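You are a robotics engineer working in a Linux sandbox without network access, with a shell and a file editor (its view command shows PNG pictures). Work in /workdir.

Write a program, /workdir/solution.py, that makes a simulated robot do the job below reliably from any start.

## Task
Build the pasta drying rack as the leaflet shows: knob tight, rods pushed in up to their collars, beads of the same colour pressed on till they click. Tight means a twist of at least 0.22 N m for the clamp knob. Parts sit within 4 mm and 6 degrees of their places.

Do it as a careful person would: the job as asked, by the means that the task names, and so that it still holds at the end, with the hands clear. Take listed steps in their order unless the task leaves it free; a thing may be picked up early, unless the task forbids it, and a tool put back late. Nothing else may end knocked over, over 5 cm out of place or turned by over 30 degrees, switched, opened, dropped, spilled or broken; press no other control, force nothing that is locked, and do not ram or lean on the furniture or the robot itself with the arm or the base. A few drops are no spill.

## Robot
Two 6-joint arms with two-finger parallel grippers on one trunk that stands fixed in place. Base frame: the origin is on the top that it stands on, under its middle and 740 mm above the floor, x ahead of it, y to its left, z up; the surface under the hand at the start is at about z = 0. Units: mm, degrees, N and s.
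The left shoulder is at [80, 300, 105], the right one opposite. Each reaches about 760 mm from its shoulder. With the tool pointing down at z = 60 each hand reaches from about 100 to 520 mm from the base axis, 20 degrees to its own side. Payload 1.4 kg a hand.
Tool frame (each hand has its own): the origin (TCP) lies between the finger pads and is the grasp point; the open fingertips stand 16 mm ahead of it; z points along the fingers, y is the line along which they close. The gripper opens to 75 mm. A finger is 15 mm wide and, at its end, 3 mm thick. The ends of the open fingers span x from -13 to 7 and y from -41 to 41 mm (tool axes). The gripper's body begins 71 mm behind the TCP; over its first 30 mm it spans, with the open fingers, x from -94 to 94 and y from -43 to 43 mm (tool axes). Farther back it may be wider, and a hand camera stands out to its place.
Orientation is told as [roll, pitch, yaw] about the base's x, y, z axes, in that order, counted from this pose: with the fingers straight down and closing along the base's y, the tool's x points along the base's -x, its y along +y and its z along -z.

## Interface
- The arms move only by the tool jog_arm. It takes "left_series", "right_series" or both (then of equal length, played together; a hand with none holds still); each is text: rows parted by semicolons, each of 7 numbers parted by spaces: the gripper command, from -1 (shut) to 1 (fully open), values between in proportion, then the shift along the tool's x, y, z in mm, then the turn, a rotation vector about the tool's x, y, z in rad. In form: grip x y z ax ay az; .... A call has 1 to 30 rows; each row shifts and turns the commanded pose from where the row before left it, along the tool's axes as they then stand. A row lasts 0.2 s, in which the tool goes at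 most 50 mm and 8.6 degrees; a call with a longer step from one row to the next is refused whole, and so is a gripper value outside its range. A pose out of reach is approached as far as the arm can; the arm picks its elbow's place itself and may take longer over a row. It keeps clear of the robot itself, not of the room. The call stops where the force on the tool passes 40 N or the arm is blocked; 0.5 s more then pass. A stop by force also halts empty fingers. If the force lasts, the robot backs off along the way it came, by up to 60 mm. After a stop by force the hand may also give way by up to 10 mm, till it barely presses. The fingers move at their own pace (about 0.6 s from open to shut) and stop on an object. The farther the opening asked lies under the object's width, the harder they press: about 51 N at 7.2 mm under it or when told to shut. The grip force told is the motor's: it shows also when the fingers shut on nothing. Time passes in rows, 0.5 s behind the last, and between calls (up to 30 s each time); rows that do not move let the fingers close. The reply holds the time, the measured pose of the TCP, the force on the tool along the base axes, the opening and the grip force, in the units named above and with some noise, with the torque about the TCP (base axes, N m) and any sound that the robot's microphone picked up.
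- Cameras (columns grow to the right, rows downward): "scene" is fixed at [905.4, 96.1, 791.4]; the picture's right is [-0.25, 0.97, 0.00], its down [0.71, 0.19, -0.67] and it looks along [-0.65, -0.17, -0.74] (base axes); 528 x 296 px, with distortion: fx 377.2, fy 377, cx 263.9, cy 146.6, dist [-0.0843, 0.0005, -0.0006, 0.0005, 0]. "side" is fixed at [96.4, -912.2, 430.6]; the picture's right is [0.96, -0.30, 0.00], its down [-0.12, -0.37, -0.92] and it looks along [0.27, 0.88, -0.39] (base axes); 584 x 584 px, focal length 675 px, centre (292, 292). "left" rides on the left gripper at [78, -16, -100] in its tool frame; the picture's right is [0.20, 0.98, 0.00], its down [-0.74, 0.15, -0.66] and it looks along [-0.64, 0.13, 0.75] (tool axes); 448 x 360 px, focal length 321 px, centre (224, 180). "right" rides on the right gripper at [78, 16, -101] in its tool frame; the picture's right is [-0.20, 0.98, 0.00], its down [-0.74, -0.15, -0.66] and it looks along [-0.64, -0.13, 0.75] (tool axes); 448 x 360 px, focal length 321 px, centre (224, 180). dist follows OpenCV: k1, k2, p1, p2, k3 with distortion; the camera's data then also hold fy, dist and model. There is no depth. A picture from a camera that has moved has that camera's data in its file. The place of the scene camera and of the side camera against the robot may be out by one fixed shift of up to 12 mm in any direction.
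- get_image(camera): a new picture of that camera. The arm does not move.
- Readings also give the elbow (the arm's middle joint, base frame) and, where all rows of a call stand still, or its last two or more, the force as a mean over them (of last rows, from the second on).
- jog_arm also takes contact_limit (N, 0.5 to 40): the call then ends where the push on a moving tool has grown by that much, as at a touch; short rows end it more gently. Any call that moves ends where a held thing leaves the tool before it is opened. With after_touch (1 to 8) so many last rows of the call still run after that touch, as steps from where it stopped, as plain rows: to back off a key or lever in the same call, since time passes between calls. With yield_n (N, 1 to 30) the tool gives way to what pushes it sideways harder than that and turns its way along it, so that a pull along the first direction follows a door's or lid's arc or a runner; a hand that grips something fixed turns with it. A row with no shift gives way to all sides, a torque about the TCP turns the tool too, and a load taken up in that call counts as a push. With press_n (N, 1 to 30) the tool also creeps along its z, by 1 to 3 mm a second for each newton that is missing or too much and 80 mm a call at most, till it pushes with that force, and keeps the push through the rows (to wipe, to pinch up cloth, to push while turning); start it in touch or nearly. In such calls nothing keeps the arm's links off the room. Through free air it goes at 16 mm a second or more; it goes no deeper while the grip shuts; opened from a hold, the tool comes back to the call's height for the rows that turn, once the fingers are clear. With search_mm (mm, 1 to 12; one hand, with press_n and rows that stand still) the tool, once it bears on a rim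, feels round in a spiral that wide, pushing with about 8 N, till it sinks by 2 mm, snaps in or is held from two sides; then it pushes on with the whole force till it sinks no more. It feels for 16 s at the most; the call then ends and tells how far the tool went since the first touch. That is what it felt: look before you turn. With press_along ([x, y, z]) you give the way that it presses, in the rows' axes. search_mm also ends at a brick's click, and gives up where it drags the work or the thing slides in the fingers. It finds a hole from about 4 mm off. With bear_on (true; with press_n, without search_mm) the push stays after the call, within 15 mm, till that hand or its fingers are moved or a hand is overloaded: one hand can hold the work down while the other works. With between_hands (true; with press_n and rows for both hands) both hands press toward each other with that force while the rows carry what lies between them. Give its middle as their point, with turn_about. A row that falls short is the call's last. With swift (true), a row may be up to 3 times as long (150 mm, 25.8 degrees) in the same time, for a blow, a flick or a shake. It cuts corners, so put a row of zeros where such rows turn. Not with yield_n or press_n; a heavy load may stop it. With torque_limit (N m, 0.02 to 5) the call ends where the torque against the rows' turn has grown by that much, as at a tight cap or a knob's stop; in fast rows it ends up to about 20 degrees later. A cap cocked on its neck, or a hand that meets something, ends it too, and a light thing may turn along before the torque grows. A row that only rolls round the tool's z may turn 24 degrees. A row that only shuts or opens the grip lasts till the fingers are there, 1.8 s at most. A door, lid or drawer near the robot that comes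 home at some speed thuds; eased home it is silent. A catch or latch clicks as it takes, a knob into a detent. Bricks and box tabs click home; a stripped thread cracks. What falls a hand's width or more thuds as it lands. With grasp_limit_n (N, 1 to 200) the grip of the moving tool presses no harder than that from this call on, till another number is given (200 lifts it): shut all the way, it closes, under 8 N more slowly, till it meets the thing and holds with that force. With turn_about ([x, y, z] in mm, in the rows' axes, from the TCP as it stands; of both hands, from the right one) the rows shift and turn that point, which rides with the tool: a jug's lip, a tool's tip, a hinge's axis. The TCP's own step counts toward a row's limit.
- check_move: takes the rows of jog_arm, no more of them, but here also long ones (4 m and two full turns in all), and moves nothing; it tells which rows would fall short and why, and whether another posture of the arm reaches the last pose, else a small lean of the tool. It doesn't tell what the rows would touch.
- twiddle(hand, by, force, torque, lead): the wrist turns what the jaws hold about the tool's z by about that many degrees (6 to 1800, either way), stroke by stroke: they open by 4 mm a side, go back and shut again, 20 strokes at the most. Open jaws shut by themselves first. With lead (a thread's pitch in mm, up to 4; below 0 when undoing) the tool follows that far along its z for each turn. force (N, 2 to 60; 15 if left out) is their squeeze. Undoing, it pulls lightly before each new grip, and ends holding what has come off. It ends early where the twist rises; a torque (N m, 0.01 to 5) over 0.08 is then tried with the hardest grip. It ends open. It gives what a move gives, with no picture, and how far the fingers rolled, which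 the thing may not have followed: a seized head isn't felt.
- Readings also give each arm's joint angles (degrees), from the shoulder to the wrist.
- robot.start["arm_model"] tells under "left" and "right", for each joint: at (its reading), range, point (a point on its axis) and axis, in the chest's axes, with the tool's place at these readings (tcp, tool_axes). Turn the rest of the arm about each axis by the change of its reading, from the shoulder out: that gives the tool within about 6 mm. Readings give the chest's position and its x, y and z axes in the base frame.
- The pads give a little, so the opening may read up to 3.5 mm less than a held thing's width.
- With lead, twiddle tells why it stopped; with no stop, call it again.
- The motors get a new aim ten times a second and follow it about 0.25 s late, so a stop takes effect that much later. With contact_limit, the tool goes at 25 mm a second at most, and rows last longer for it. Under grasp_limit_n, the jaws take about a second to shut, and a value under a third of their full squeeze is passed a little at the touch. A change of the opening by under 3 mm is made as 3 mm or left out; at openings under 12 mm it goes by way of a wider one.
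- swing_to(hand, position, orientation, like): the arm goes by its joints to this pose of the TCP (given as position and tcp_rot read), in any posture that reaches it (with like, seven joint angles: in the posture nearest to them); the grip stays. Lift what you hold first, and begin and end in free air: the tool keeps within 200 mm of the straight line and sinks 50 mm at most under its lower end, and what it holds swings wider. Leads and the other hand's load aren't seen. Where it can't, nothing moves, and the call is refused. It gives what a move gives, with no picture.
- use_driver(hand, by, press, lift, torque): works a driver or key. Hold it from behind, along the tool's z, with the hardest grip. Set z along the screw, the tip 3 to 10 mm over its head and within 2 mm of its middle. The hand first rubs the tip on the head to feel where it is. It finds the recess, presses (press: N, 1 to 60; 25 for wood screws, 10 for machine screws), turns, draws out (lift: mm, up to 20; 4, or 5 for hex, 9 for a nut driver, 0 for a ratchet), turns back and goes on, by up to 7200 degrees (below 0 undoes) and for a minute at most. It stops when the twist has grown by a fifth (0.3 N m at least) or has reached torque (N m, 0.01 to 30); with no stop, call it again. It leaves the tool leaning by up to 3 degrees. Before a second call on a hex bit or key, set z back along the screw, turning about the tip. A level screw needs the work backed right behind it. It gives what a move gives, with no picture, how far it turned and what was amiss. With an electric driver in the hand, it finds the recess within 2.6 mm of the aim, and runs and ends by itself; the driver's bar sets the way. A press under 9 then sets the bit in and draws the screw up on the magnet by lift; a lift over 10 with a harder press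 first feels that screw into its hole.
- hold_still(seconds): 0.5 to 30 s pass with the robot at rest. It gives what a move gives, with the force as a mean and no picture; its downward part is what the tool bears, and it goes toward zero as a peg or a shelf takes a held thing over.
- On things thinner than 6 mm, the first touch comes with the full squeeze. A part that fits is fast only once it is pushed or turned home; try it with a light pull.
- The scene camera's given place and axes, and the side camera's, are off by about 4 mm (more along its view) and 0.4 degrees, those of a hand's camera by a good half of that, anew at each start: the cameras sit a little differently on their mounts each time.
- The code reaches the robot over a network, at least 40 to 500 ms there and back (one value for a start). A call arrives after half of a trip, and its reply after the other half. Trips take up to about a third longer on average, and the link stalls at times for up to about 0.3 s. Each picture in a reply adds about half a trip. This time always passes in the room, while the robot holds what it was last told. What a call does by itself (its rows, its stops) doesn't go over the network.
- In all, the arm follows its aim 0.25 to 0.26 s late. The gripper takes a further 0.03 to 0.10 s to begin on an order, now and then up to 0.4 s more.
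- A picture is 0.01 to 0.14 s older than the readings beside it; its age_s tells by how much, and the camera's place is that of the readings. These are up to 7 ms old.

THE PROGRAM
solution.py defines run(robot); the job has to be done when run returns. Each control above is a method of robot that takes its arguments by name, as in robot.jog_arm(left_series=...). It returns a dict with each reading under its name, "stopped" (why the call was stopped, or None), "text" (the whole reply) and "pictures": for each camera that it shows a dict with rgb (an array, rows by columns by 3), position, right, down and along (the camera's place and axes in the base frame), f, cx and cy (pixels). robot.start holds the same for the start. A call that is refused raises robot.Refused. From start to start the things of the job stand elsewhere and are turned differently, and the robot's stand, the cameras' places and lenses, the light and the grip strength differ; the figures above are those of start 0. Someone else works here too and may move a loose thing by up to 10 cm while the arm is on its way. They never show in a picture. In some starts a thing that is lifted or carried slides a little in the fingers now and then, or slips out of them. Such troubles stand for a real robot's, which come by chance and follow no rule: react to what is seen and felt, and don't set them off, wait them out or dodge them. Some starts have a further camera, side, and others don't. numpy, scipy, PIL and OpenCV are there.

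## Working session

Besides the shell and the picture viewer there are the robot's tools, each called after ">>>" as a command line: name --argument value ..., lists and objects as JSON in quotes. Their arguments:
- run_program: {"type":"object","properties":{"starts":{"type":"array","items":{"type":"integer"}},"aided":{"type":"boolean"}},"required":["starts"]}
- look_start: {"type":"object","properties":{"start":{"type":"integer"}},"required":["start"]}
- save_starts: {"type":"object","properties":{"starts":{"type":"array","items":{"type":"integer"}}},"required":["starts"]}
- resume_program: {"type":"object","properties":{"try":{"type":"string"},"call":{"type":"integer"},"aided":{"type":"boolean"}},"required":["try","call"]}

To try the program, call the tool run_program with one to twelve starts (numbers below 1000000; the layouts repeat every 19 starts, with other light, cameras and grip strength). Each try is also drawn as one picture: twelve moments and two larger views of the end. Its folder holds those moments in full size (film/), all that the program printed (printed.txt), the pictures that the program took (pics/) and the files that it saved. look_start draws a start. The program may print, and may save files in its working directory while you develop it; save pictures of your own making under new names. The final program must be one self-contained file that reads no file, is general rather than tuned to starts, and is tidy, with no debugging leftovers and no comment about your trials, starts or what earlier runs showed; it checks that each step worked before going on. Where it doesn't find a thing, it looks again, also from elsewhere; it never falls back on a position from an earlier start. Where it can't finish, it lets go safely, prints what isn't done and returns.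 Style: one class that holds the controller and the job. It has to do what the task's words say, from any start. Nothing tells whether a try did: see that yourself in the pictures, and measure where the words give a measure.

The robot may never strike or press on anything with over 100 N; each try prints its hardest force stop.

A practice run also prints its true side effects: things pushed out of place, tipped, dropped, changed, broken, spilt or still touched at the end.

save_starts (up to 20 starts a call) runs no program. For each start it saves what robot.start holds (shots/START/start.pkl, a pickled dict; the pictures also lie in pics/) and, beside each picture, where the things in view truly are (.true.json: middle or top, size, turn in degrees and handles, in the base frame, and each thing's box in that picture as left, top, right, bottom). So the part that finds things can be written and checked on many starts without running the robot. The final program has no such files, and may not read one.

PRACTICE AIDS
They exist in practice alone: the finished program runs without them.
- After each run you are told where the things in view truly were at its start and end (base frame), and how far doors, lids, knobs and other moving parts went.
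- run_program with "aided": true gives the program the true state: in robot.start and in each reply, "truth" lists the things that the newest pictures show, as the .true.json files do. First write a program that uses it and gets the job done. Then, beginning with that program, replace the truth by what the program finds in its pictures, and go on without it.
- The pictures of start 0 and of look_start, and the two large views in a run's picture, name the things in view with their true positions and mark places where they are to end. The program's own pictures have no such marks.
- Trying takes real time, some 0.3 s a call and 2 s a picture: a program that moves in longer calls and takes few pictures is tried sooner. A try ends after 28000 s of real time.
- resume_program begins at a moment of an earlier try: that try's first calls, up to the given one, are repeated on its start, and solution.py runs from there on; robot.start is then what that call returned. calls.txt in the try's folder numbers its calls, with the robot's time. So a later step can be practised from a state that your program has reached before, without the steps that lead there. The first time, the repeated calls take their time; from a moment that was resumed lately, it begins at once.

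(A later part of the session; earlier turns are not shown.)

```bash
cd /workdir && cat src/f_move.py src/g_find.py
```

```text
    # ------------------------------------------------------------ planning

    def aim(self, hand, T, near=None):
        """The joint readings at which the tool truly is at T, or None where that is out of reach."""
        arm = self.arms[hand]
        q = solve_joints(arm, shifted(T, -arm.shift), near)
        q = None if q is None else q - joint_errors(arm, q)
        return q if joint_room(arm, q) > 1.5 and q[2] > 12 else None

    def bodies(self, hand, q, gap=None):
        """The arm's foot and links and its gripper in a posture."""
        arm = self.arms[hand]
        T, _, _, links = chain(arm, q + joint_errors(arm, q))
        gripper = hand_shape(round(arm.gap if gap is None else gap))
        return [(shape, shifted(place, arm.shift)) for shape, place in (*zip(arm.links, links), (gripper, T))]

    def carried(self, name, hand):
        parent = self.things[name].parent
        return parent == hand or parent in self.things and self.carried(parent, hand)

    def obstacles(self, hand, but=()):
        """All that an arm must keep clear of, but for the named things; of an arm that is named the foot stays."""
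        bodies = self.solids([*but, *(name for name in self.things if self.carried(name, hand))])
        return bodies + self.bodies(OTHER[hand], self.arms[OTHER[hand]].q)[:1 if OTHER[hand] in but else None]

    def load(self, hand, T):
        """What the hand holds, with the tool at T."""
        held = self.arms[hand].held
        return [(self.things[held].shape, T @ self.things[held].local)] if held else []

    def clearance(self, hand, q, obstacles, limit, gap=None, load=True):
        """The least distance, up to the limit, of the arm and its load from the obstacles, the table and itself."""
        bodies = self.bodies(hand, q, gap)
        moving = bodies[-1:] + (self.load(hand, bodies[-1][1]) if load else [])
        T, _, _, links = chain(self.arms[hand], q)
        for own in zip(self.arms[hand].links[:2], links):
            limit = gap_between((bodies[-1][0], T), own, limit + self.guard) - self.guard
        for body in moving:
            limit = min(limit, apply(body[1], body[0].cloud)[:, 2].min())
        for body, own in product(moving[1:], bodies[:2]):
            limit = gap_between(body, own, limit)
        for body, obstacle in product(moving + bodies[1:-1], obstacles):
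            limit = gap_between(body, obstacle, limit)
        return limit

    def trouble(self, hand, poses, obstacles, gap):
        """How awkward it is to take the tool through the poses: 0 with room all round, infinite if it can't be."""
        arm, postures = self.arms[hand], [None]
        for T in poses:
            postures.append(self.aim(hand, T, postures[-1]))
            if postures[-1] is None:
                return np.inf
        room = min(joint_room(arm, q) for q in postures[1:])
        clear = min(self.clearance(hand, q, obstacles, 8, gap, False) for q in postures[1:])
        return np.inf if clear < 0.5 else max(12 - room, 0) ** 2 / 10 + (8 - clear) ** 2 / 5

    def route(self, hand, goal, margin):
        """Postures by which the arm gets to the goal posture clear of everything, or None."""
        arm, obstacles = self.arms[hand], self.obstacles(hand)
        ends = [self.clearance(hand, q, obstacles, margin) - 1.5 for q in (arm.q, goal)]
        if ends[1] < -5:
            return None
        nodes = [arm.q, goal, (arm.q + goal) / 2]
        nodes += [q - (0, lift, 0, 0, 0, 0) for q in nodes for lift in (7, 15, 28)]
        nodes += [nodes[self.random.integers(len(nodes))] + self.random.normal(size=6) * (22, 14, 14, 18, 12, 30)
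                  - (0, 12, 0, 0, 0, 0) for _ in range(70)]
        nodes = nodes[:2] + [q for q in nodes[2:] if joint_room(arm, q) > 4 and 20 < q[2] < 150 and q[1] > -60]
        scale = np.array([6, 6, 5, 3, 2.5, 2])
        cost = np.linalg.norm((np.array(nodes)[:, None] - nodes) * scale, axis=2) + 40
        free, tried = set(), set()
        while len(tried) < 150:
            lengths, before = dijkstra(cost, indices=0, return_predecessors=True)
            if not np.isfinite(lengths[1]):
                break
            way = [1]
            while way[0]:
                way.insert(0, before[way[0]])
            for a, b in zip(way, way[1:]):
                if (a, b) not in free:
                    tried.add((a, b))
                    if b > 1 and self.clearance(hand, nodes[b], obstacles, margin) < margin:
                        cost[b] = cost[:, b] = np.inf
                        break
                    steps = np.linspace(nodes[a], nodes[b], int(cost[a, b] / 16) + 2)[1:-1]
                    needs = [min(margin, *(ends[i] + 0.12 * np.linalg.norm((q - nodes[i]) * scale) for i in (0, 1)))
                             for q in steps]
                    if any(self.clearance(hand, steps[i], obstacles, margin) < needs[i]
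                           for i in self.random.permutation(len(steps))):
                        cost[a, b] = cost[b, a] = np.inf
                        break
                    free.add((a, b))
            else:
                return [nodes[i] for i in way]
        return None

    # ------------------------------------------------------------ moving

    def drive(self, ways, **options):
        """Leads each hand's command through its poses; the reply also tells whether all were played."""
        count, before = max(map(len, ways.values())), {hand: (self.arms[hand].q, self.aimed(hand)) for hand in ways}
        ways = {hand: [self.arms[hand].command, *poses, *poses[-1:] * (count - len(poses))] for hand, poses in ways.items()}
        for first in range(0, count, 30):
            parts = {hand: poses[first:first + 31] for hand, poses in ways.items()}
            series = {hand + "_series": ";".join(" ".join(f"{value:.5f}" for value in (self.arms[hand].grip, *offset(a, b)))
                                                 for a, b in zip(poses, poses[1:])) for hand, poses in parts.items()}
            reply = self.read(self.robot.jog_arm(**series, **options))
            reply["done"] = not reply["stopped"] and "out of reach" not in reply["text"]
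            for hand, poses in parts.items():
                self.arms[hand].command = poses[-1] if reply["done"] else self.arms[hand].reading
            if not reply["done"]:
                break
        for hand, (q, aimed) in before.items():
            arm = self.arms[hand]
            arm.push = arm.push * reply["done"]
            arm.slack = np.where(np.abs(arm.q - q) > 0.08, FRICTION * np.sign(arm.q - q),
                                 np.clip(arm.slack + self.aimed(hand) - aimed, -FRICTION, FRICTION)) * reply["done"]
        for name, hand in self.holdings().items():
            if self.arms[hand].gap < self.arms[hand].width - 4:
                self.lose_hold(hand, name)
        return reply

    def lose_hold(self, hand, name):
        """A part has left the jaws: it stays in its hole if it was far enough in, and else it has to be found again."""
        seat, self.arms[hand].held = SEATS[name], None
        if name in self.fitted or self.near_seat(name, seat.stays, 4):
            self.leave_in(name, 0 if seat.way[2] else self.short_of_seat(name))
        else:
            self.attach(name, None)
            self.things[name].lost = True
        need(False, f"the {name} slipped out of the fingers")

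    def aimed(self, hand):
        """The joint angles that the arm is told to take."""
        arm = self.arms[hand]
        q = solve_joints(arm, arm.command, arm.q)
        return arm.q if q is None else q

    def pause(self, hand, rows=1, **options):
        return self.drive({hand: [self.arms[hand].command] * rows}, **options)

    def weigh(self, hand, share=0.6):
        """Notes how the joints sag under their command; for a tool that hangs free.

        A lead far beyond any sag means that the robot has not taken over all of the rows."""
        arm = self.arms[hand]
        lead = self.aimed(hand) - arm.q - arm.slack - arm.push
        if np.abs(lead).max() > 3.5 and np.linalg.norm(arm.force) < 5:
            arm.command = chain(arm, arm.q + arm.sag + arm.slack + arm.push)[0]
        else:
            arm.sag = arm.sag + share * (np.clip(lead, -1.2, 1.2) - arm.sag)

    def swing(self, hand, postures):
        """Goes through postures, straight in the joints."""
        arm = self.arms[hand]
        steps = np.vstack([np.linspace(a, b, 12)[:-1] for a, b in zip(postures, postures[1:])] + postures[-1:])
        arm.push = np.zeros(6)
        reply = self.drive({hand: paced([arm.command] + [chain(arm, q)[0] for q in steps[1:]], 30 if arm.held else 45)})
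        last = postures[-1] - postures[-2]
        arm.play = np.where(np.abs(last) > 1, np.sign(last), arm.play)
        arm.slack = FRICTION * arm.play
        self.refresh(hand)
        self.weigh(hand)
        return reply["done"]

    def travel(self, hand, T, margin=14.0):
        """Takes the tool to T on a free way."""
        goal = self.aim(hand, T)
        way = None if goal is None else self.route(hand, goal, margin) or self.route(hand, goal, margin / 2)
        return way is not None and self.swing(hand, way)

    def commands(self, hand, poses, pace, force=(0, 0, 0), twist=(0, 0, 0), point=(0, 0, 0)):
        """The commands that take the tool straight through the poses in spite of the joints' friction and sag,
        and have it end pushing with a force and a twist at a point of the tool."""
        arm = self.arms[hand]
        postures = [arm.q]
        for T in paced([arm.true, *poses], pace):
            q = solve_joints(arm, shifted(T, -arm.shift), postures[-1])
            postures.append(postures[-1] if q is None else q - joint_errors(arm, q))
        slack, push, commands = arm.slack, flex(arm, postures[-1], force, twist, point), [arm.command]
        for before, q, share in zip(postures, postures[1:], np.linspace(0, 1, len(postures))[1:]):
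            slack = np.clip(slack + 4 * (q - before), -FRICTION, FRICTION)
            lead = arm.sag + slack + arm.push + share * (push - arm.push)
            command = chain(arm, np.clip(q + lead, arm.limits[0] + 0.3, arm.limits[1] - 0.3))[0]
            count = int(size_of(offset(commands[-1], command))[1] / max(pace / 5, 2)) + 1
            commands += [blend(commands[-1], command, part) for part in np.linspace(0, 1, count + 1)[1:]]
        arm.push = push
        return commands[1:]

    def move(self, hand, T, pace=15.0, force=(0, 0, 0), twist=(0, 0, 0), point=(0, 0, 0), **options):
        """Takes the tool straight to T."""
        return self.drive({hand: self.commands(hand, [T], pace, force, twist, point)}, **options)

    def settle(self, hand, goal, point=(0, 0, 0), within=1.0, tries=3, free=(0, 0, 0)):
        """Works a free tool on until a point of it is where it would be at the goal.

        A miss along the direction free counts for less."""
        for _ in range(tries):
            self.weigh(hand)
            miss = apply(self.place(hand), point) - apply(goal, point)
            if (np.linalg.norm(miss - 0.7 * (miss @ free) * np.asarray(free)) < within
                    and size_of(offset(self.place(hand), goal))[1] < 1.2 * within):
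                return True
            if not self.move(hand, goal, 8)["done"]:
                break
        return False

    def set_gap(self, hand, gap, force=None):
        self.arms[hand].grip = float(np.clip(2 * gap / FULL_GAP - 1, -1, 1))
        return self.pause(hand, **({"grasp_limit_n": force} if force else {}))

    def go_see(self, hand, points, distance, toward=None, lean=10.0, row=115, extra=()):
        """Takes the camera to where it has the points in sight, as near as may be to the wished direction.

        The arm also keeps clear of the extra bodies."""
        arm, points = self.arms[hand], np.atleast_2d(points)
        middle, mount = points.mean(0), self.things[hand + " camera"].local
        toward = self.swerve + (bearing(arm, middle) if toward is None else toward)
        sight = unit((0, (row - 180) / 321, 1))
        obstacles, failures = self.obstacles(hand), 0
        blockers = [(*body, 0) for body in obstacles if gap_between(body, (POINT, pose(middle)), 12) >= 12]
        choices = sorted(product((0, 12, -12, 25, -25, 45, -45, 70, -70), (0, 10, -10, 20, 32), (1, 1.15, 0.87, 1.35)),
                         key=lambda c: abs(c[0]) + 1.3 * abs(c[1]) + 90 * abs(c[2] - 1))
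        for turn, more, scale in choices:
            R = heading(toward + turn, lean + more)
            T = pose(middle - R @ apply(mount, scale * distance * sight), R)
            q = self.aim(hand, T)
            if (q is not None and q[1] > -50 and self.clearance(hand, q, [*obstacles, *extra], 18) >= 18
                    and hidden((T @ mount)[:3, 3], points, blockers).mean() < 0.3):
                if self.travel(hand, T):
                    return True
                failures += 1
                if failures > 3:
                    break
        return False

    def go_home(self, hand, margin, turn=-10):
        goal = self.lookout(hand, turn)
        if np.abs(goal - self.arms[hand].q).max() < 5:
            return True
        way = self.route(hand, goal, margin)
        return way is not None and self.swing(hand, way)

    def park(self, hand, turn=-10):
        """Takes a hand up and back; the other one makes way for it if need be."""
        for margin in (14, 7, 3):
            if self.go_home(hand, margin, turn) or self.go_home(OTHER[hand], margin) and self.go_home(hand, margin, turn):
                return
        need(False, f"the {hand} hand found no way back")

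    def make_room(self, hand, goal=None):
        """Parks the other hand, unless it holds something; it turns away where this one's goal is on its side."""
        other = self.arms[OTHER[hand]]
        if not other.held:
            self.park(OTHER[hand], -95 if goal is not None and goal[1, 3] / other.foot[1] > 0.5 else -10)

    # ------------------------------------------------------------ finding the things

    def lookout(self, hand, turn):
        """A posture high up and near the arm's foot, turned toward the other arm."""
        arm = self.arms[hand]
        turn *= -np.sign(arm.foot[1])
        return solve_joints(arm, pose(arm.foot + spin(Z, turn) @ (190, 0, 205), heading(turn, 11)))

    def scene_shot(self):
        """A picture of the fixed camera, and the bodies of the arms in it."""
        return (self.robot.get_image(camera="scene")["pictures"]["scene"],
                [body for hand, arm in self.arms.items() for body in self.bodies(hand, arm.q)])

    def look_round(self):
        """Lifts the hands and turns them over the table. Gives the fixed camera's view and each hand's views."""
        shots, views = [self.scene_shot()], {hand: [] for hand in HANDS}
        for hand, arm in self.arms.items():
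            if arm.reading[2, 3] < 190:
                self.move(hand, pose((*arm.reading[:2, 3], 230), heading(0, 28)), 30)
            self.swing(hand, [arm.q, self.lookout(hand, -25)])
        for hand, arm in self.arms.items():
            for turn in (58, 30, 0):
                self.swing(hand, [arm.q, self.lookout(hand, turn - abs(self.swerve) / 3)])
                views[hand].append(self.picture(hand))
                if turn == 58:
                    shots.append(self.scene_shot())
        overview = new_view(patched(shots))
        overview.camera, overview.hand, overview.bodies = "scene camera", None, []
        return overview, views

    def survey(self):
        """Finds the trays, the leaflet and the parts, and learns the arms' errors on the way."""
        overview, views = self.look_round()
        self.take_bearings(overview, views)
        for name in (*STANDS, "base"):
            self.locate(name)
        rods = self.views_of("right", self.place("holder"), ((None, 5, 0, 0), (50, 15, 0, 0), (-35, 15, 0, 0)))
        parts = self.views_of("left", self.place("tray"), ((None, 5, -30, 0), (-50, 15, 0, -40), (20, 15, 40, 0)))
        self.find_parts(rods, parts)

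    def views_of(self, hand, T, ways):
        views = []
        for toward, lean, x, y in ways:
            if self.go_see(hand, apply(T, (x, y, 20)), 285, toward, lean, 140):
                views.append(self.picture(hand))
        return views

    def take_bearings(self, overview, views):
        for name in ("base", "tray", "holder"):
            self.find([overview], name, *REGIONS[name])
        for hand in HANDS:
            names = [name for name in ("base", "tray") if self.known(name)]
            need(names, "neither the base nor the tray shows in the overview")
            for view in views[hand]:
                self.track(self.recall(view), hand + " fingers")
            tilt = pose(R=search_tilt(views[hand], [(self.things[name].shape, self.place(name)) for name in names]))
            guesses = [{name: inv(view.T @ tilt) @ self.place(name) for name in names} for view in views[hand]]
            for view, guess in zip(views[hand], guesses):
                for name in names:
                    self.track(self.recall(view), name, view.T @ guess[name], 0.6)
        both = views["left"] + views["right"]
        for name, region in REGIONS.items():
            if not self.known(name):
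                self.find(both, name, *region)
        if self.known("tray"):
            self.find(views["left"], "post", self.place("tray")[:3, 3], 130, [TRAY_TOP])

    def find_parts(self, rods, parts):
        holder = self.place("holder")
        in_holder = new_rest(RESTS["rod"][0].T[2, 3], yaw_of(holder) + np.array([-3, 0, 3]))
        for colour in HOLES:
            self.find(rods, colour + " rod", holder[:3, 3], 100, [HOLDER_TOP], [in_holder])
        for view in rods:
            self.track(self.recall(view), "holder")
        if not self.known("post"):
            self.find(parts, "post", self.place("tray")[:3, 3], 130, [TRAY_TOP])
        for name in ("beam", *(colour + " bead" for colour in HOLES), "disc", "knob"):
            self.find(parts, name, self.place("tray")[:3, 3], 140, [TRAY_TOP])
        for view in parts:
            self.track(self.recall(view), "tray")

    def search_at(self, views, name, spot, reach):
        """Searches views for a thing that lies near a spot in any way."""
        levels = {level for step in grid(*[(-reach, 0, reach)] * 2, 0) for level in self.ground(spot + step, name)}
        rests = rests_of(name)
        if name == "base" and self.things[name].local is not None:
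            rests = [new_rest(0, yaw_of(self.place(name)) + np.arange(-80, 90, 10), level=0)]
        return self.find(views, name, spot, reach, sorted(levels | {0}), rests)

    def locate(self, name):
        """Searches for a thing whose place isn't known: where it was last, and from there on over the whole table."""
        thing = self.things[name]
        if self.known(name):
            return
        last = self.place(name if thing.local is not None else "tray" if self.known("tray") else "right")[:3, 3] * (1, 1, 0)
        spots = sorted(grid(range(150, 620, 150), range(-450, 451, 150), 0), key=lambda spot: np.linalg.norm(spot - last))
        for spot in [last, *spots]:
            hands = sorted(HANDS, key=lambda hand: (bool(self.arms[hand].held), np.linalg.norm(self.arms[hand].foot - spot)))
            for hand in hands:
                self.make_room(hand)
                if self.go_see(hand, spot + 20 * Z, 320, None, 5, 130):
                    views = [self.behold(hand)]
                    if self.search_at(views, name, spot, 150) and (name not in SEATS or self.look_closer(hand, views, name)):
                        return
                    break
        need(False, f"the {name} is nowhere to be seen")

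    def look_closer(self, hand, views, name):
        """Makes sure of a part that has just been found, and of how it lies, from another side."""
        thing, first = self.things[name], self.place(name)
        middle = apply(first, thing.shape.centre)
        if self.go_see(hand, middle, 190 + thing.shape.radius, bearing(self.arms[hand], middle) + 35, 15, 125):
            thing.lost = True
            return self.search_at([*views, self.behold(hand)], name, first[:3, 3], 30)
        return True
```

```bash
cd /workdir && cat src/h_hands.py src/i_fit.py
```

```text
    # ------------------------------------------------------------ choosing grasps

    def handiest(self, hand, ways, obstacles, gap, limit):
        """Of several ways, each a list of the tool's poses, the cost and the number of the easiest under a limit."""
        best = (limit, None)
        for cost, i in sorted((strain(self.arms[hand], way[0]), i) for i, way in enumerate(ways)):
            if cost >= best[0]:
                break
            best = min(best, (cost + self.trouble(hand, ways[i], obstacles, gap), i), key=lambda choice: choice[0])
        return best

    def best_seat(self, hand, name, grasp, limit=np.inf, parent=None, obstacles=None):
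        """Of the seated poses that look the same, the cost of the easiest for a part held so, and that pose."""
        seat = SEATS[name]
        parent = self.place(seat.parent) if parent is None else parent
        if obstacles is None:
            obstacles = self.obstacles(hand, [name, OTHER[hand], seat.parent, "beam", "disc"])
        seats = [seat.local @ same for same in kind_of(name).sames]
        ways = [[parent @ shifted(local, -back * seat.way) @ grasp for back in np.linspace(0, seat.over + HOVER, 3)]
                for local in seats]
        cost, i = self.handiest(hand, ways, obstacles, width_in(name, grasp) + 6, limit)
        return (np.inf, None) if i is None else (cost, seats[i])

    def best_reach(self, hand, name, lying, grasp, limit=np.inf):
        """Of the grasps that are alike on a part that lies so, the cost of the easiest, and that grasp."""
        kind = kind_of(name)
        tools = [lying @ same @ grasp for same in kind.sames]
        ways = [[T, T @ pose(-APPROACH / 2 * Z), T @ pose(-APPROACH * Z), shifted(T, LIFT * Z)] for T in tools]
        obstacles = self.obstacles(hand, [name, OTHER[hand]])
        cost, i = self.handiest(hand, ways, obstacles, width_in(name, grasp) + kind.opening, limit)
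        return (np.inf, None) if i is None else (cost, kind.sames[i] @ grasp)

    def plan_grasp(self, name):
        """The hand and the tool's pose on a part by which it is best taken from where it lies to its seat."""
        kind, best = kind_of(name), (MOST_TROUBLE, None, None)
        for (rank, grasp), hand in product(enumerate(kind.grasps), kind.hands):
            cost = 0.7 * rank + 2 * kind.hands.index(hand)
            cost += self.best_seat(hand, name, grasp, best[0] - cost)[0]
            more, grasp = self.best_reach(hand, name, self.place(name), grasp, best[0] - cost)
            if grasp is not None:
                best = (cost + more, hand, grasp)
        return best[1:]

    def free_rests(self, name, near):
        """Poses in which a part could lie on the table or the tray clear of all else, nearest to a point first."""
        shape, others = self.things[name].shape, self.solids([name])
        spots = sorted(grid(np.arange(140, 540, 35), np.arange(-400, 401, 35), 0), key=lambda spot: np.linalg.norm(spot - near))
        for spot, rest in product(spots, [rests_of(name)[i] for i in kind_of(name).lays]):
            for turn in range(0, 360, 15) if len(rest.turns) + len(rest.twins) > 1 else [0]:
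                T = flat(*spot, turn) @ rest.T
                corners = apply(T, grid(*np.array([shape.low, shape.high]).T))
                levels = {level for corner in corners for level in self.ground(corner)}
                if levels in ({0}, {TRAY_TOP}):
                    T = shifted(T, levels.pop() * Z)
                    if all(gap_between((shape, shifted(T, 25 * Z)), body, 18) >= 18
                           and (body[0].paint == PAINTS.index("tray") or gap_between((shape, T), body, 18) >= 18)
                           for body in others):
                        yield T

    def laying_pose(self, hand, name, grasp, rest, limit):
        """The pose in which a hand that holds a part so can let go of it for it to come to a rest, or None."""
        shape = self.things[name].shape
        for tilt in kind_of(name).tilts:
            askew = turned(grasp, spin(grasp[:3, 1], tilt), shape.centre)
            _, laid = self.best_reach(hand, name, shifted(rest, 0.2 * abs(tilt) * Z), askew, limit)
            if laid is not None:
                T = rest @ laid @ inv(grasp)
                return shifted(T, (apply(rest, shape.cloud)[:, 2].min() - apply(T, shape.cloud)[:, 2].min()) * Z)
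        return None

    def lay_anew(self, name, gives):
        """Lays a part down so that it can then be taken by one of the given pairs of a hand and a grasp."""
        if name in self.holdings():
            takes = [(self.holdings()[name], inv(self.things[name].local))]
        else:
            choices = [(*self.best_reach(hand, name, self.place(name), grasp, MOST_TROUBLE / 2), hand)
                       for hand, grasp in product(HANDS, kind_of(name).holds)]
            takes = [(hand, grasp) for _, grasp, hand in sorted(choices, key=lambda choice: choice[0]) if grasp is not None]
        need(gives and takes, f"no hand can move the {name}")
        near = 300 * X + 0.7 * Y * np.mean([self.arms[hand].foot[1] for hand in {takes[0][0], *kind_of(name).hands[:1]}])
        for limit, count in ((8, 400), (MOST_TROUBLE / 2, 1500)):
            for rest in islice(self.free_rests(name, near), count):
                if any(self.best_reach(other, name, rest, give, limit)[1] is not None for other, give in gives):
                    for hand, grasp in takes[:5]:
                        T = self.laying_pose(hand, name, grasp, rest, limit)
                        if T is not None:
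                            if name not in self.holdings():
                                self.pick(hand, name, grasp)
                            return self.lay(hand, name, T, rest)
        need(False, f"there is no room to turn the {name} round")

    # ------------------------------------------------------------ handling

    def take_in_hand(self, hand, name):
        """The jaws have centred the part and squared it."""
        kind, arm, local = kind_of(name), self.arms[hand], inv(self.place(hand)) @ self.place(name)
        for axis in kind.axes:
            direction = local[:3, :3] @ axis
            square = direction * ((0, 1, 0) if abs(direction[1]) > 0.7 else (1, 0, 1))
            local = turned(local, align(direction, square), np.zeros(3))
        spread = adjoint(inv(local))
        self.put(name, hand, shifted(local, -Y * local[1, 3]), spread @ doubt((1.5, 0.3, 1.5), (0.8, 2, 0.8)) @ spread.T)
        self.things[name].freedom = spread @ doubt((6, 0.5, 6), (1.5, 8, 1.5)) @ spread.T
        arm.held, arm.width = name, arm.gap

    def see_or_lose(self, hand, name):
        """Looks at a part. One that doesn't show where it should be counts as lost, or else the rack under it."""
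        seen = self.look(hand, *self.rack_with(name))[name]
        if seen is False:
            self.things["base" if name in self.fitted else name].lost = True
            need(False, f"the {name} is not where it was")
        return seen

    def rack_with(self, name):
        """The things to look at along with a part."""
        return [*filter(self.fitted.__contains__, ("post", "beam")), name] if name in self.fitted else [name]

    def grip(self, hand, name, grasp):
        """Goes to a part and shuts the jaws on it."""
        arm, width = self.arms[hand], width_in(name, grasp)
        self.make_room(hand, self.place(name))
        self.set_gap(hand, width + kind_of(name).opening)
        need(self.travel(hand, self.place(name) @ grasp @ pose(-APPROACH * Z)), f"there is no way to the {name}")
        for back in (18, 0):
            self.see_or_lose(hand, name)
            self.weigh(hand)
            self.move(hand, self.place(name) @ grasp @ pose(-back * Z), 8)
        self.settle(hand, self.place(name) @ grasp, within=1.3)
        self.set_gap(hand, 0)
        if abs(arm.gap - width + 1) > 3.5:
            self.set_gap(hand, width + kind_of(name).opening)
            self.move(hand, self.place(hand) @ pose(-APPROACH * Z), 10)
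            self.see_or_lose(hand, name)
            need(False, f"the jaws missed the {name}")
        self.take_in_hand(hand, name)

    def pick(self, hand, name, grasp):
        self.grip(hand, name, grasp)
        self.move(hand, shifted(self.place(hand), LIFT * Z), 8)
        self.look(hand)

    def let_go(self, hand, opening):
        """Ends any push, opens the jaws so much wider and draws the tool back along the fingers."""
        arm = self.arms[hand]
        arm.held = None
        self.move(hand, self.place(hand))
        self.set_gap(hand, arm.gap + opening)
        self.move(hand, self.place(hand) @ pose(-45 * Z), 10)

    def tool_for(self, name, T):
        """Where the tool must be for the part in its jaws to be at T."""
        return T @ inv(self.things[name].local)

    def lay(self, hand, name, T, rest):
        """Sets a part down at T and lets it come to its rest."""
        self.make_room(hand, T)
        need(self.travel(hand, self.tool_for(name, shifted(T, LIFT * Z))), f"there is no way to lay the {name} down")
        self.look(hand)
        self.move(hand, self.tool_for(name, shifted(T, 4 * Z)), 8)
        self.weigh(hand)
        self.move(hand, self.tool_for(name, shifted(T, -2 * Z)), 3)
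        self.put_lying(name, rest, 4, 3)
        self.let_go(hand, kind_of(name).opening)
        self.see_or_lose(hand, name)

    def fetch(self, name):
        """Gets a part into a hand that can take it to its seat; where no hand can, it is laid down anew first."""
        kind, hand = kind_of(name), self.holdings().get(name)
        if hand and self.best_seat(hand, name, inv(self.things[name].local))[0] < MOST_TROUBLE:
            return hand
        self.locate(name)
        if hand or self.plan_grasp(name)[0] is None:
            self.lay_anew(name, [(other, grasp) for other, grasp in product(kind.hands, kind.grasps)
                                 if self.best_seat(other, name, grasp)[0] < MOST_TROUBLE / 2])
        hand, grasp = self.plan_grasp(name)
        need(hand, f"no hand can take the {name}")
        self.pick(hand, name, grasp)
        return hand

    # ------------------------------------------------------------ fitting a part

    def off_seat(self, name):
        """Where a part's tip is against its seat, in its parent's axes."""
        seat = SEATS[name]
        return apply(inv(self.place(seat.parent)) @ self.place(name), seat.tip) - apply(seat.local, seat.tip)

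    def short_of_seat(self, name):
        return -self.off_seat(name) @ SEATS[name].way

    def near_seat(self, name, short, aside):
        return self.short_of_seat(name) < short and np.linalg.norm(np.cross(self.off_seat(name), SEATS[name].way)) < aside

    def way_in(self, name):
        """The direction in which a part goes to its seat."""
        return self.place(SEATS[name].parent)[:3, :3] @ SEATS[name].way

    def leave_in(self, name, short=0.0):
        """Notes that a part sits on its parent, so far short of its seat."""
        seat = SEATS[name]
        self.fitted.add(name)
        self.put(name, seat.parent, shifted(seat.local, -short * seat.way), kind_of(name).play)
        self.things[name].freedom = np.zeros((6, 6))

    def renew_rack(self, but=None):
        """Finds the base if it is lost, and sets the estimate of the post and the beam back into their seats."""
        self.locate("base")
        self.loosen("base", doubt((1, 1, 0), (0, 0, 0.5)))
        for name in self.fitted & {"post", "beam"} - {but}:
            yaw = np.clip(yaw_of(self.things[name].local), -3, 3)
            self.put(name, SEATS[name].parent, SEATS[name].local @ flat(0, 0, 0, yaw), kind_of(name).play)

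    def tool_at(self, name, local, back, aside=0):
        """The tool's pose with its part a length back from the seat."""
        seat = SEATS[name]
        return self.tool_for(name, self.place(seat.parent) @ shifted(local, aside - back * seat.way))

    def bring(self, name):
        """Takes a part to just before its seat. Gives the hand, and the seat as it suits that hand."""
        self.renew_rack()
        hand = self.fetch(name)
        self.make_room(hand)
        _, local = self.best_seat(hand, name, inv(self.things[name].local))
        need(local is not None and self.travel(hand, self.tool_at(name, local, SEATS[name].over + HOVER)),
             f"there is no way to the seat of the {name}")
        return hand, local

    def take_hold(self, name):
        """Takes hold of a part that is in its hole. Gives the hand and the seat."""
        kind, seat = kind_of(name), SEATS[name]
        choices = [(*self.best_reach(hand, name, self.place(name), grasp), hand, 0.7 * rank)
                   for (rank, grasp), hand in product(enumerate(kind.grasps), kind.hands)]
        _, grasp, hand, _ = min(choices, key=lambda choice: choice[0] + choice[3])
        need(grasp is not None, f"the {name} is out of reach")
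        self.allow_for_play()
        self.grip(hand, name, grasp)
        self.expect(name, seat.parent, shifted(seat.local, -self.short_of_seat(name) * seat.way),
                    doubt(0.5 + 20 * np.abs(seat.way), 1 + 50 * np.abs(seat.way)))
        return hand, seat.local

    def allow_for_play(self):
        """Work on the rods turns the beam in its play and rocks the rack."""
        if "knob" in self.fitted:
            self.loosen("beam", RACK_PLAY)

    def watch(self, hand, name, local):
        """Posts the other hand's camera where it sees the parent while the part goes in."""
        seat, extra = SEATS[name], []
        for back in np.linspace(0, seat.over, 3):
            T = self.tool_at(name, local, back)
            q = self.aim(hand, T)
            extra += self.load(hand, T) + ([] if q is None else self.bodies(hand, q))
        points, distance, toward, lean = seat.watch
        toward *= np.sign(self.arms[hand].foot[1])
        self.go_see(OTHER[hand], apply(self.place(seat.parent), points), distance, toward, lean, 125, extra)

    def sight(self, hand, name):
        """Looks at a held part and its parent with both hands' cameras."""
        parent = SEATS[name].parent
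        self.allow_for_play()
        seen = [self.look(eye, *self.rack_with(parent), name) for eye in (OTHER[hand], hand)]
        if not any(view[parent] for view in seen):
            self.things["base"].lost = True
            need(False, f"the {parent} is not where it was")
        need(any(view[name] for view in seen), f"the {name} does not show in the fingers")

    def advance(self, hand, name, local, probe, aside):
        """Takes a part in as deep as the probe. Tells whether it has kept up with the hand's command."""
        back = SEATS[name].depth - probe
        self.move(hand, self.tool_at(name, local, back, aside), 3 if probe < 30 else 6)
        if self.short_of_seat(name) < back + 4.5 and probe < 30 and back:
            self.sight(hand, name)
        return self.short_of_seat(name) < back + 4.5

    def enter(self, hand, name, local):
        """Finds the way in for a held part. Each miss makes the places around it less likely."""
        seat = SEATS[name]
        across = ring(seat.way, 4)[:2]
        cells = grid(*[np.arange(-6, 6.1, 0.5)] * 2, 0)[:, :2]
        catches = np.exp(-(np.linalg.norm(cells[:, None] - cells, axis=2) / 1.6) ** 2)
        odds = np.ones(len(cells))
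        if seat.over > seat.depth:
            self.sight(hand, name)
            self.move(hand, self.tool_at(name, local, seat.depth + 10), 6)
        for attempt in range(14):
            if attempt % 2 == 0:
                self.sight(hand, name)
                self.weigh(hand)
            slopes = across @ local[:3, :3] @ np.c_[np.eye(3), np.cross(np.eye(3), seat.tip).T]
            spread = slopes @ self.spread_between(seat.parent, name) @ slopes.T + (0.8 + 0.12 * attempt) ** 2 * np.eye(2)
            prior = (1 + (cells @ np.linalg.inv(spread) * cells).sum(1) / 4) ** -3
            aside = cells[(catches @ (odds * prior)).argmax()] @ across
            for _ in range(3):
                self.move(hand, self.tool_at(name, local, seat.depth + 3.5, aside), 4)
                self.weigh(hand)
                if np.linalg.norm(across @ (self.off_seat(name) - aside)) < 1.2:
                    break
            start = self.off_seat(name)
            if self.advance(hand, name, local, seat.probes[0], aside):
                tip, along = adjoint(pose(seat.tip)), np.abs(seat.way @ local[:3, :3])
                self.expect(name, seat.parent, shifted(local, -self.short_of_seat(name) * seat.way),
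                            tip @ doubt(0.7 + 50 * along, 50) @ tip.T)
                return
            tried = across @ (start + self.off_seat(name)) / 2
            odds *= 1 - 0.8 * np.exp(-(np.linalg.norm(cells - tried, axis=1) / 1.4) ** 2)
            self.move(hand, self.tool_at(name, local, seat.depth + 9, aside), 5)
        need(False, f"the {name} found no way in")

    def rub(self, hand, name, force):
        """Presses a caught part on lightly and sweeps its tip to and fro, a little turned each time, so that it slips in."""
        arm, way = self.arms[hand], self.way_in(name)
        tip, (first, second) = apply(self.things[name].local, SEATS[name].tip), ring(way, 4)[:2]
        leads = [flex(arm, arm.q, force * (way + 1.1 * np.sin(8 * turn) * (np.cos(turn) * first + np.sin(turn) * second)),
                      point=tip) for turn in np.r_[0, np.linspace(0, np.pi, 57)]]
        arm.push = leads[-1]
        self.drive({hand: [chain(arm, arm.q + arm.sag + lead)[0] for lead in leads]})

    def work_in(self, hand, name, local):
        """Takes an entered part on, stage by stage. Where it catches or binds, it is eased back and lined up anew."""
        seat = SEATS[name]
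        for before, probe in zip(seat.probes, seat.probes[1:]):
            caught, attempt = probe < 30, 0
            while self.short_of_seat(name) > seat.depth - probe and not self.advance(hand, name, local, probe, 0):
                attempt += 1
                need(attempt < 8, f"the {name} is stuck in its hole")
                back = seat.depth - before + 2 if caught else self.short_of_seat(name) + 2
                aside = self.random.normal(size=2) @ ring(seat.way, 4)[:2] * 0.3 * (attempt - 1)
                self.move(hand, self.tool_at(name, local, back, aside), 4)
                if attempt % 2 == 0 or not caught:
                    self.sight(hand, name)
                    self.move(hand, self.tool_at(name, local, back, aside), 4)
                if caught:
                    self.weigh(hand)
                    self.move(hand, self.tool_at(name, local, back - 3, aside), 3)
                    self.rub(hand, name, min(1 + 0.25 * attempt, 2))

    def insert(self, name):
        """Gets a part into its hole, as deep as it goes without a push. Gives the hand and the seat."""
        entered = name in self.fitted
        hand, local = self.take_hold(name) if entered else self.bring(name)
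        self.watch(hand, name, local)
        if not entered:
            self.enter(hand, name, local)
        self.work_in(hand, name, local)
        return hand, local

    def push_home(self, hand, local):
        """Pushes the part in a hand home, checks that it is, and lets go."""
        name = self.arms[hand].held
        for more in (0, 1, 2):
            self.move(hand, self.tool_at(name, local, 0), 5, (SEATS[name].force + more) * self.way_in(name))
            self.sight(hand, name)
            if self.short_of_seat(name) < 2:
                break
        need(self.short_of_seat(name) < 3, f"the {name} did not go home")
        self.release(hand)

    def release(self, hand, short=0.0):
        """Lets go of a part that sits so far short of its seat."""
        name = self.arms[hand].held
        self.leave_in(name, short)
        self.let_go(hand, kind_of(name).opening)

    def is_home(self, name):
        """Looks whether a fitted part sits in its seat."""
        self.renew_rack(name)
        self.allow_for_play()
        self.loosen(name, doubt(3 * np.abs(SEATS[name].way), 0))
        for hand in kind_of(name).hands:
            self.make_room(hand)
            if self.go_see(hand, apply(self.place(name), -20 * SEATS[name].way), 240, None, 20):
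                if self.see_or_lose(hand, name):
                    return self.short_of_seat(name) < 2.5
        need(False, f"the {name} can't be seen in its seat")

    def fit(self, name):
        if name not in self.fitted or not self.is_home(name):
            self.push_home(*self.insert(name))

    def draw_off(self, hand, name):
        """Draws a part back from its seat in short steps, which keep the pull light. Tells whether it came."""
        stalls = 0
        while self.short_of_seat(name) < SEATS[name].over + HOVER - 5 and stalls < 3:
            before = self.short_of_seat(name)
            self.move(hand, shifted(self.place(hand), -10 * self.way_in(name)), 5)
            stalls += self.short_of_seat(name) < before + 4
        return stalls < 3

    def recover(self):
        """After a failed attempt: ends any push, draws a loose part off its seat and takes the hands off the rack."""
        self.drive({hand: self.commands(hand, [self.place(hand)], 10) for hand in HANDS})
        for name, hand in self.holdings().items():
            seat = SEATS[name]
            if name not in self.fitted and self.near_seat(name, seat.over + 5, 25):
                if not seat.way[2] and self.near_seat(name, seat.stays, 6) or not self.draw_off(hand, name):
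                    self.fitted.add(name)
        for hand, arm in self.arms.items():
            if arm.held in self.fitted:
                self.release(hand, max(self.short_of_seat(arm.held), 0))
            elif not arm.held and self.clearance(hand, arm.q, self.solids(), 8) < 8:
                self.let_go(hand, 18 * (arm.grip == -1))
```

```bash
cd /workdir && cat src/j_job.py src/z_run.py var.py
```

```text
    # ------------------------------------------------------------ the job

    def rack_trouble(self, base, limit):
        """How awkward the rest of the job is with the base at a pose; infinite over the limit."""
        obstacles = [(self.things[name].shape, self.place(name)) for name in ("leaflet", "mast") if self.known(name)]
        post = base @ SEATS["post"].local
        beam, total = post @ SEATS["beam"].local, 0
        parents = {"red rod": beam, "red bead": beam @ SEATS["red rod"].local, "blue rod": beam,
                   "blue bead": beam @ SEATS["blue rod"].local, "beam": post}
        for name, parent in parents.items():
            kind, least = kind_of(name), limit - total
            for (rank, grasp), hand in product(enumerate(kind.grasps), kind.hands):
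                least = min(least, 0.7 * rank + self.best_seat(hand, name, grasp, least - 0.7 * rank, parent, obstacles)[0])
            total += least
            if total >= limit - 1e-6:
                return np.inf
        return total

    def slide_way(self, goal):
        """Poses of the base, from where it is to a goal, along which it touches nothing; or None."""
        start, shape = self.place("base"), self.things["base"].shape
        others = self.solids(["base", *self.fitted])

        def room(T):
            return min(gap_between((shape, shifted(T, -2 * Z)), body, 10) for body in others)

        least = min(room(start), 6) - 0.5
        for corner in (blend(start, goal, 0.5), pose(goal[:3, 3], start[:3, :3]), pose(start[:3, 3], goal[:3, :3])):
            way = paced([start, corner, goal], 15)
            if room(goal) > 7 and all(room(T) > least for T in way):
                return way
        return None

    def best_base_way(self):
        """The way to a place where both hands can work on the rack; empty if the base is well enough where it is."""
        start = self.place("base")
        best = (self.rack_trouble(start, GOOD_RACK), [])
        if np.isfinite(best[0]):
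            return []
        goals = [flat(x, y, 0, yaw) for x, y, yaw in grid(range(230, 400, 20), range(-90, 31, 20), range(-10, 26, 7))]
        best = (3 * GOOD_RACK, [])
        for effort, i in sorted((size_of(offset(start, goal)) @ (0.03, 0.05), i) for i, goal in enumerate(goals)):
            if effort + EASIEST_RACK > best[0]:
                break
            way = self.slide_way(goals[i])
            if way:
                best = min(best, (effort + self.rack_trouble(goals[i], best[0] - effort), way), key=lambda choice: choice[0])
        return best[1]

    def drag_base(self, way):
        """Takes the post and slides the base along as much of a way as one grasp allows."""
        kind, post, best = kind_of("post"), self.things["post"].local, (0, 0, None, None)
        for hand, same, (rank, grasp) in product(HANDS, kind.sames, enumerate(kind.grasps)):
            obstacles, cost, count = self.obstacles(hand, ["post", "base", OTHER[hand]]), 0, 0
            if self.trouble(hand, [self.place("post") @ same @ grasp @ pose(-APPROACH * Z)], obstacles, 60) < 8:
                for T in way:
                    cost = max(cost, strain(self.arms[hand], T @ post @ same @ grasp)
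                               + self.trouble(hand, [T @ post @ same @ grasp], obstacles, 60))
                    if cost > 8:
                        break
                    count += 1
            best = max(best, (count, -cost - rank, hand, same @ grasp), key=lambda choice: choice[:2])
        count, _, hand, grasp = best
        need(count, "no hand can move the base")
        self.grip(hand, "post", grasp)
        held = inv(self.place("base")) @ self.place(hand)
        for first in range(0, count, 4):
            part = way[first:min(first + 4, count)]
            step = part[-1][:3, 3] - (self.place(hand) @ inv(held))[:3, 3]
            force = DRAG_FORCE * unit(step * (1, 1, 0)) * min(np.linalg.norm(step) / 20, 1) * (first + 4 < count)
            self.drive({hand: self.commands(hand, [T @ held for T in part], 8, force, point=inv(held)[:3, 3])})
        T = self.place(hand) @ inv(held)
        self.put_lying("base", flat(*T[:2, 3], 0, yaw_of(T)), 4, 3)
        self.release(hand)
        self.see_or_lose(hand, "post")

    def place_base(self):
        """Slides the base, where that is needed, till its length points away from the robot and there is room round it."""
        for _ in range(4):
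            self.locate("base")
            if abs(wrap(yaw_of(self.place("base")) - 10)) > 90:
                self.put_lying("base", self.place("base") @ flat(0, 0, 0, 180), 2, 1)
            way = self.best_base_way()
            if not way or (size_of(offset(way[0], way[-1])) < (15, 6)).all():
                return
            self.drag_base(way)

    def fit_beam(self):
        if "beam" not in self.fitted and "beam" not in self.holdings():
            self.place_base()
        self.fit("beam")

    def start_knob(self):
        """Sets the knob on the stud."""
        if "knob" not in self.fitted:
            hand, local = self.insert("knob")
            self.move(hand, self.tool_at("knob", local, KNOB_TRAVEL), 5, -SEATS["knob"].force * Z)
            self.release(hand, KNOB_TRAVEL)

    def knob_tool(self, yaw):
        return flat(*self.place("knob")[:3, 3], yaw) @ kind_of("knob").grasps[0]

    def knob_stroke(self):
        """The hand with the widest stroke on the knob, and the stroke's compass directions, clockwise."""
        strokes = []
        for hand, arm in self.arms.items():
            obstacles = self.obstacles(hand, [OTHER[hand], "post", "disc", "knob"])
            yaws = bearing(arm, self.place("knob")[:3, 3]) + np.arange(55, -56, -10)
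            free = [self.trouble(hand, [self.knob_tool(yaw)], obstacles, 50) < 3 for yaw in yaws]
            strokes += [(hand, [yaw for yaw, _ in run]) for good, run in groupby(zip(yaws, free), lambda entry: entry[1]) if good]
        need(strokes, "no hand can turn the knob")
        return max(strokes, key=lambda stroke: len(stroke[1]))

    def twist_on_knob(self, hand, reply):
        lever = (self.place(hand) - self.place("knob"))[:3, 3] / 1000
        return reply[hand + "_moment"][2] + np.cross(lever, self.arms[hand].force)[2]

    def swivel(self, hand, yaw, pace=45.0, force=(0, 0, 0), **options):
        """Turns the tool about the knob's axis to a compass direction."""
        turns = yaw + np.linspace(wrap(heading_of(self.place(hand)) - yaw), 0, 12)
        return self.drive({hand: self.commands(hand, [self.knob_tool(turn) for turn in turns], pace, force)}, **options)

    def wring(self, hand, yaws):
        """Turns the knob on in small steps, through one stroke at the most. Tells whether it is tight."""
        for yaw in np.arange(yaws[0] - 4, yaws[-1], -4):
            reply = self.move(hand, self.knob_tool(yaw), 20, -5 * Z)
            if self.twist_on_knob(hand, reply) > TIGHT and self.twist_on_knob(hand, self.pause(hand, 3)) > TIGHT:
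                return True
        return False

    def tighten_knob(self):
        """Turns the knob down stroke by stroke, and from the first resistance on in small steps till it is tight."""
        self.renew_rack()
        hand, yaws = self.knob_stroke()
        knob, middle, snug, tight = self.things["knob"], np.mean(yaws), False, False
        self.make_room(hand)
        self.set_gap(hand, 48)
        need(self.travel(hand, self.knob_tool(middle) @ pose(-40 * Z)), "there is no way to the knob")
        for stroke in range(45):
            if stroke % 4 == 0 or snug:
                self.loosen("knob", doubt((0, 0, 0.7), 0))
                self.see_or_lose(hand, "knob")
            self.weigh(hand)
            if stroke == 0:
                self.move(hand, self.knob_tool(middle), 10)
            self.swivel(hand, yaws[0])
            self.settle(hand, self.knob_tool(yaws[0]), within=1.5, tries=1)
            self.set_gap(hand, 0)
            need(abs(self.arms[hand].gap - kind_of("knob").widths[0]) < 3, "the jaws missed the knob")
            if snug:
                tight = self.wring(hand, yaws)
            else:
                snug = not self.swivel(hand, yaws[-1], 40, -3 * Z * (stroke < 5), torque_limit=0.3)["done"]
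            sunk = wrap(yaws[0] - heading_of(self.place(hand))) / 360 * KNOB_PITCH
            knob.local = shifted(knob.local, -min(sunk, max(self.short_of_seat("knob"), 0)) * Z)
            if snug or stroke < 5:
                self.move(hand, self.place(hand))
            self.set_gap(hand, 48)
            if tight:
                break
        self.swivel(hand, middle)
        self.move(hand, self.place(hand) @ pose(-40 * Z), 10)
        need(tight, "the knob does not get tight")
        need(self.is_home("knob"), "the knob is stuck above the disc")

    def press_bead(self, name, rod):
        """Presses the bead and its rod together, one in each hand, till it clicks."""
        way, tools = self.place(rod)[:3, 1], {hand: self.place(hand) for hand in HANDS}
        points = {"left": self.things[name].local[:3, 3], "right": np.zeros(3)}
        clicked = False
        for force in (3, 7, *range(11, SEATS[name].force + 1, 3)):
            reply = self.drive({hand: self.commands(hand, [tools[hand]], 5, sign * force * way, point=points[hand])
                                for hand, sign in (("left", -1), ("right", 1))})
            clicked = any(sound in str(reply.get("heard")) for sound in ("click", "snap"))
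            if clicked or not reply["done"] or max(size_of(offset(tools[hand], self.place(hand)))[0] for hand in HANDS) > 18:
                break
        self.drive({hand: self.commands(hand, [tools[hand]], 8) for hand in HANDS})
        need(clicked, f"the {name} did not click")

    def fit_bead(self, name):
        rod = SEATS[name].parent
        if name not in self.fitted:
            hand, local = self.bring(name)
            steady = self.take_hold(rod)
            self.enter(hand, name, local)
            self.press_bead(name, rod)
            self.release(hand)
            self.push_home(*steady)

    def put_down(self):
        """Lets go of the rack and lays down whatever the hands still hold."""
        self.recover()
        for name in self.holdings():
            self.lay_anew(name, list(product(HANDS, kind_of(name).holds)))

    def attempt(self, step, *arguments):
        """Tries a step several times, from other sides and in tighter postures. Tells whether it has worked."""
        for count, self.swerve in enumerate((0, 0, 20, -20, 35, -35, 10, -10)):
            self.guard = SELF_GUARDS[count > 1]
            try:
                if count:
                    self.recover()
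                step(*arguments)
                return True
            except (RuntimeError, self.robot.Refused) as error:
                print("Trouble:", error)
        return False

    def build(self):
        rods, beads = ([f"{colour} {kind}" for colour in COLOURS] for kind in ("rod", "bead"))
        steps = [("finding the parts", self.survey), ("post", self.fit, "post"), ("beam", self.fit_beam),
                 ("disc", self.fit, "disc"), ("knob", self.start_knob), ("tightening the knob", self.tighten_knob),
                 *((rod, self.fit, rod) for rod in rods), *((bead, self.fit_bead, bead) for bead in beads),
                 *((f"last check of the {rod}", self.fit, rod) for rod in rods)]
        while steps and self.attempt(*steps[0][1:]):
            del steps[0]
        if steps:
            print("Not done:", ", ".join(step[0] for step in steps))
            self.attempt(self.put_down)
        for hand in HANDS:
            self.attempt(self.park, hand)


def run(robot):
    RackBuilder(robot).build()
# variants for the bench, chosen by V=
V=os.environ.get('V','')
if 'b' in V:
    _look=RackBuilder.look
    RackBuilder.look=lambda s,hand,*names: _look(s,hand,*(('base',) if 'post' in names and 'post' in s.fitted else ()),*names)
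if 'r' in V:
    def allow(s):
        if 'knob' in s.fitted:
            s.loosen('base',doubt((.4,.4,.1),(.4,.4,.2))); s.loosen('beam',doubt(.1,(.1,.1,.8)))
    def renew(s,but=None):
        s.loosen('base',doubt((1,1,1),(1,1,.5))); T=s.place('base')
        s.expect('base',None,flat(*T[:2,3],0,yaw_of(T)),doubt((50,50,.2),(.05,.05,50)))
        for name in s.fitted & {"post", "beam"} - {but}:
            yaw = np.clip(yaw_of(s.things[name].local), -3, 3)
            s.put(name, SEATS[name].parent, SEATS[name].local @ flat(0, 0, 0, yaw), kind_of(name).play)
    RackBuilder.allow_for_play=allow; RackBuilder.renew_rack=renew
if 'd' in V:
    import off; _sd=sight_doubt; off.sight_doubt=lambda v,f:6*_sd(v,f)
if 'p' in V:
    KINDS['post'].play=doubt((.3,.3,.2),(.1,.1,.5))
if 'n' in V:
    def behold(s,hand):
        view=s.picture(hand)
        for name in filter(s.known,STANDS):
            if np.linalg.norm(s.place(name)[:3,3]-view.T[:3,3])<430: s.track(view,name)
        return view
    RackBuilder.behold=behold
```

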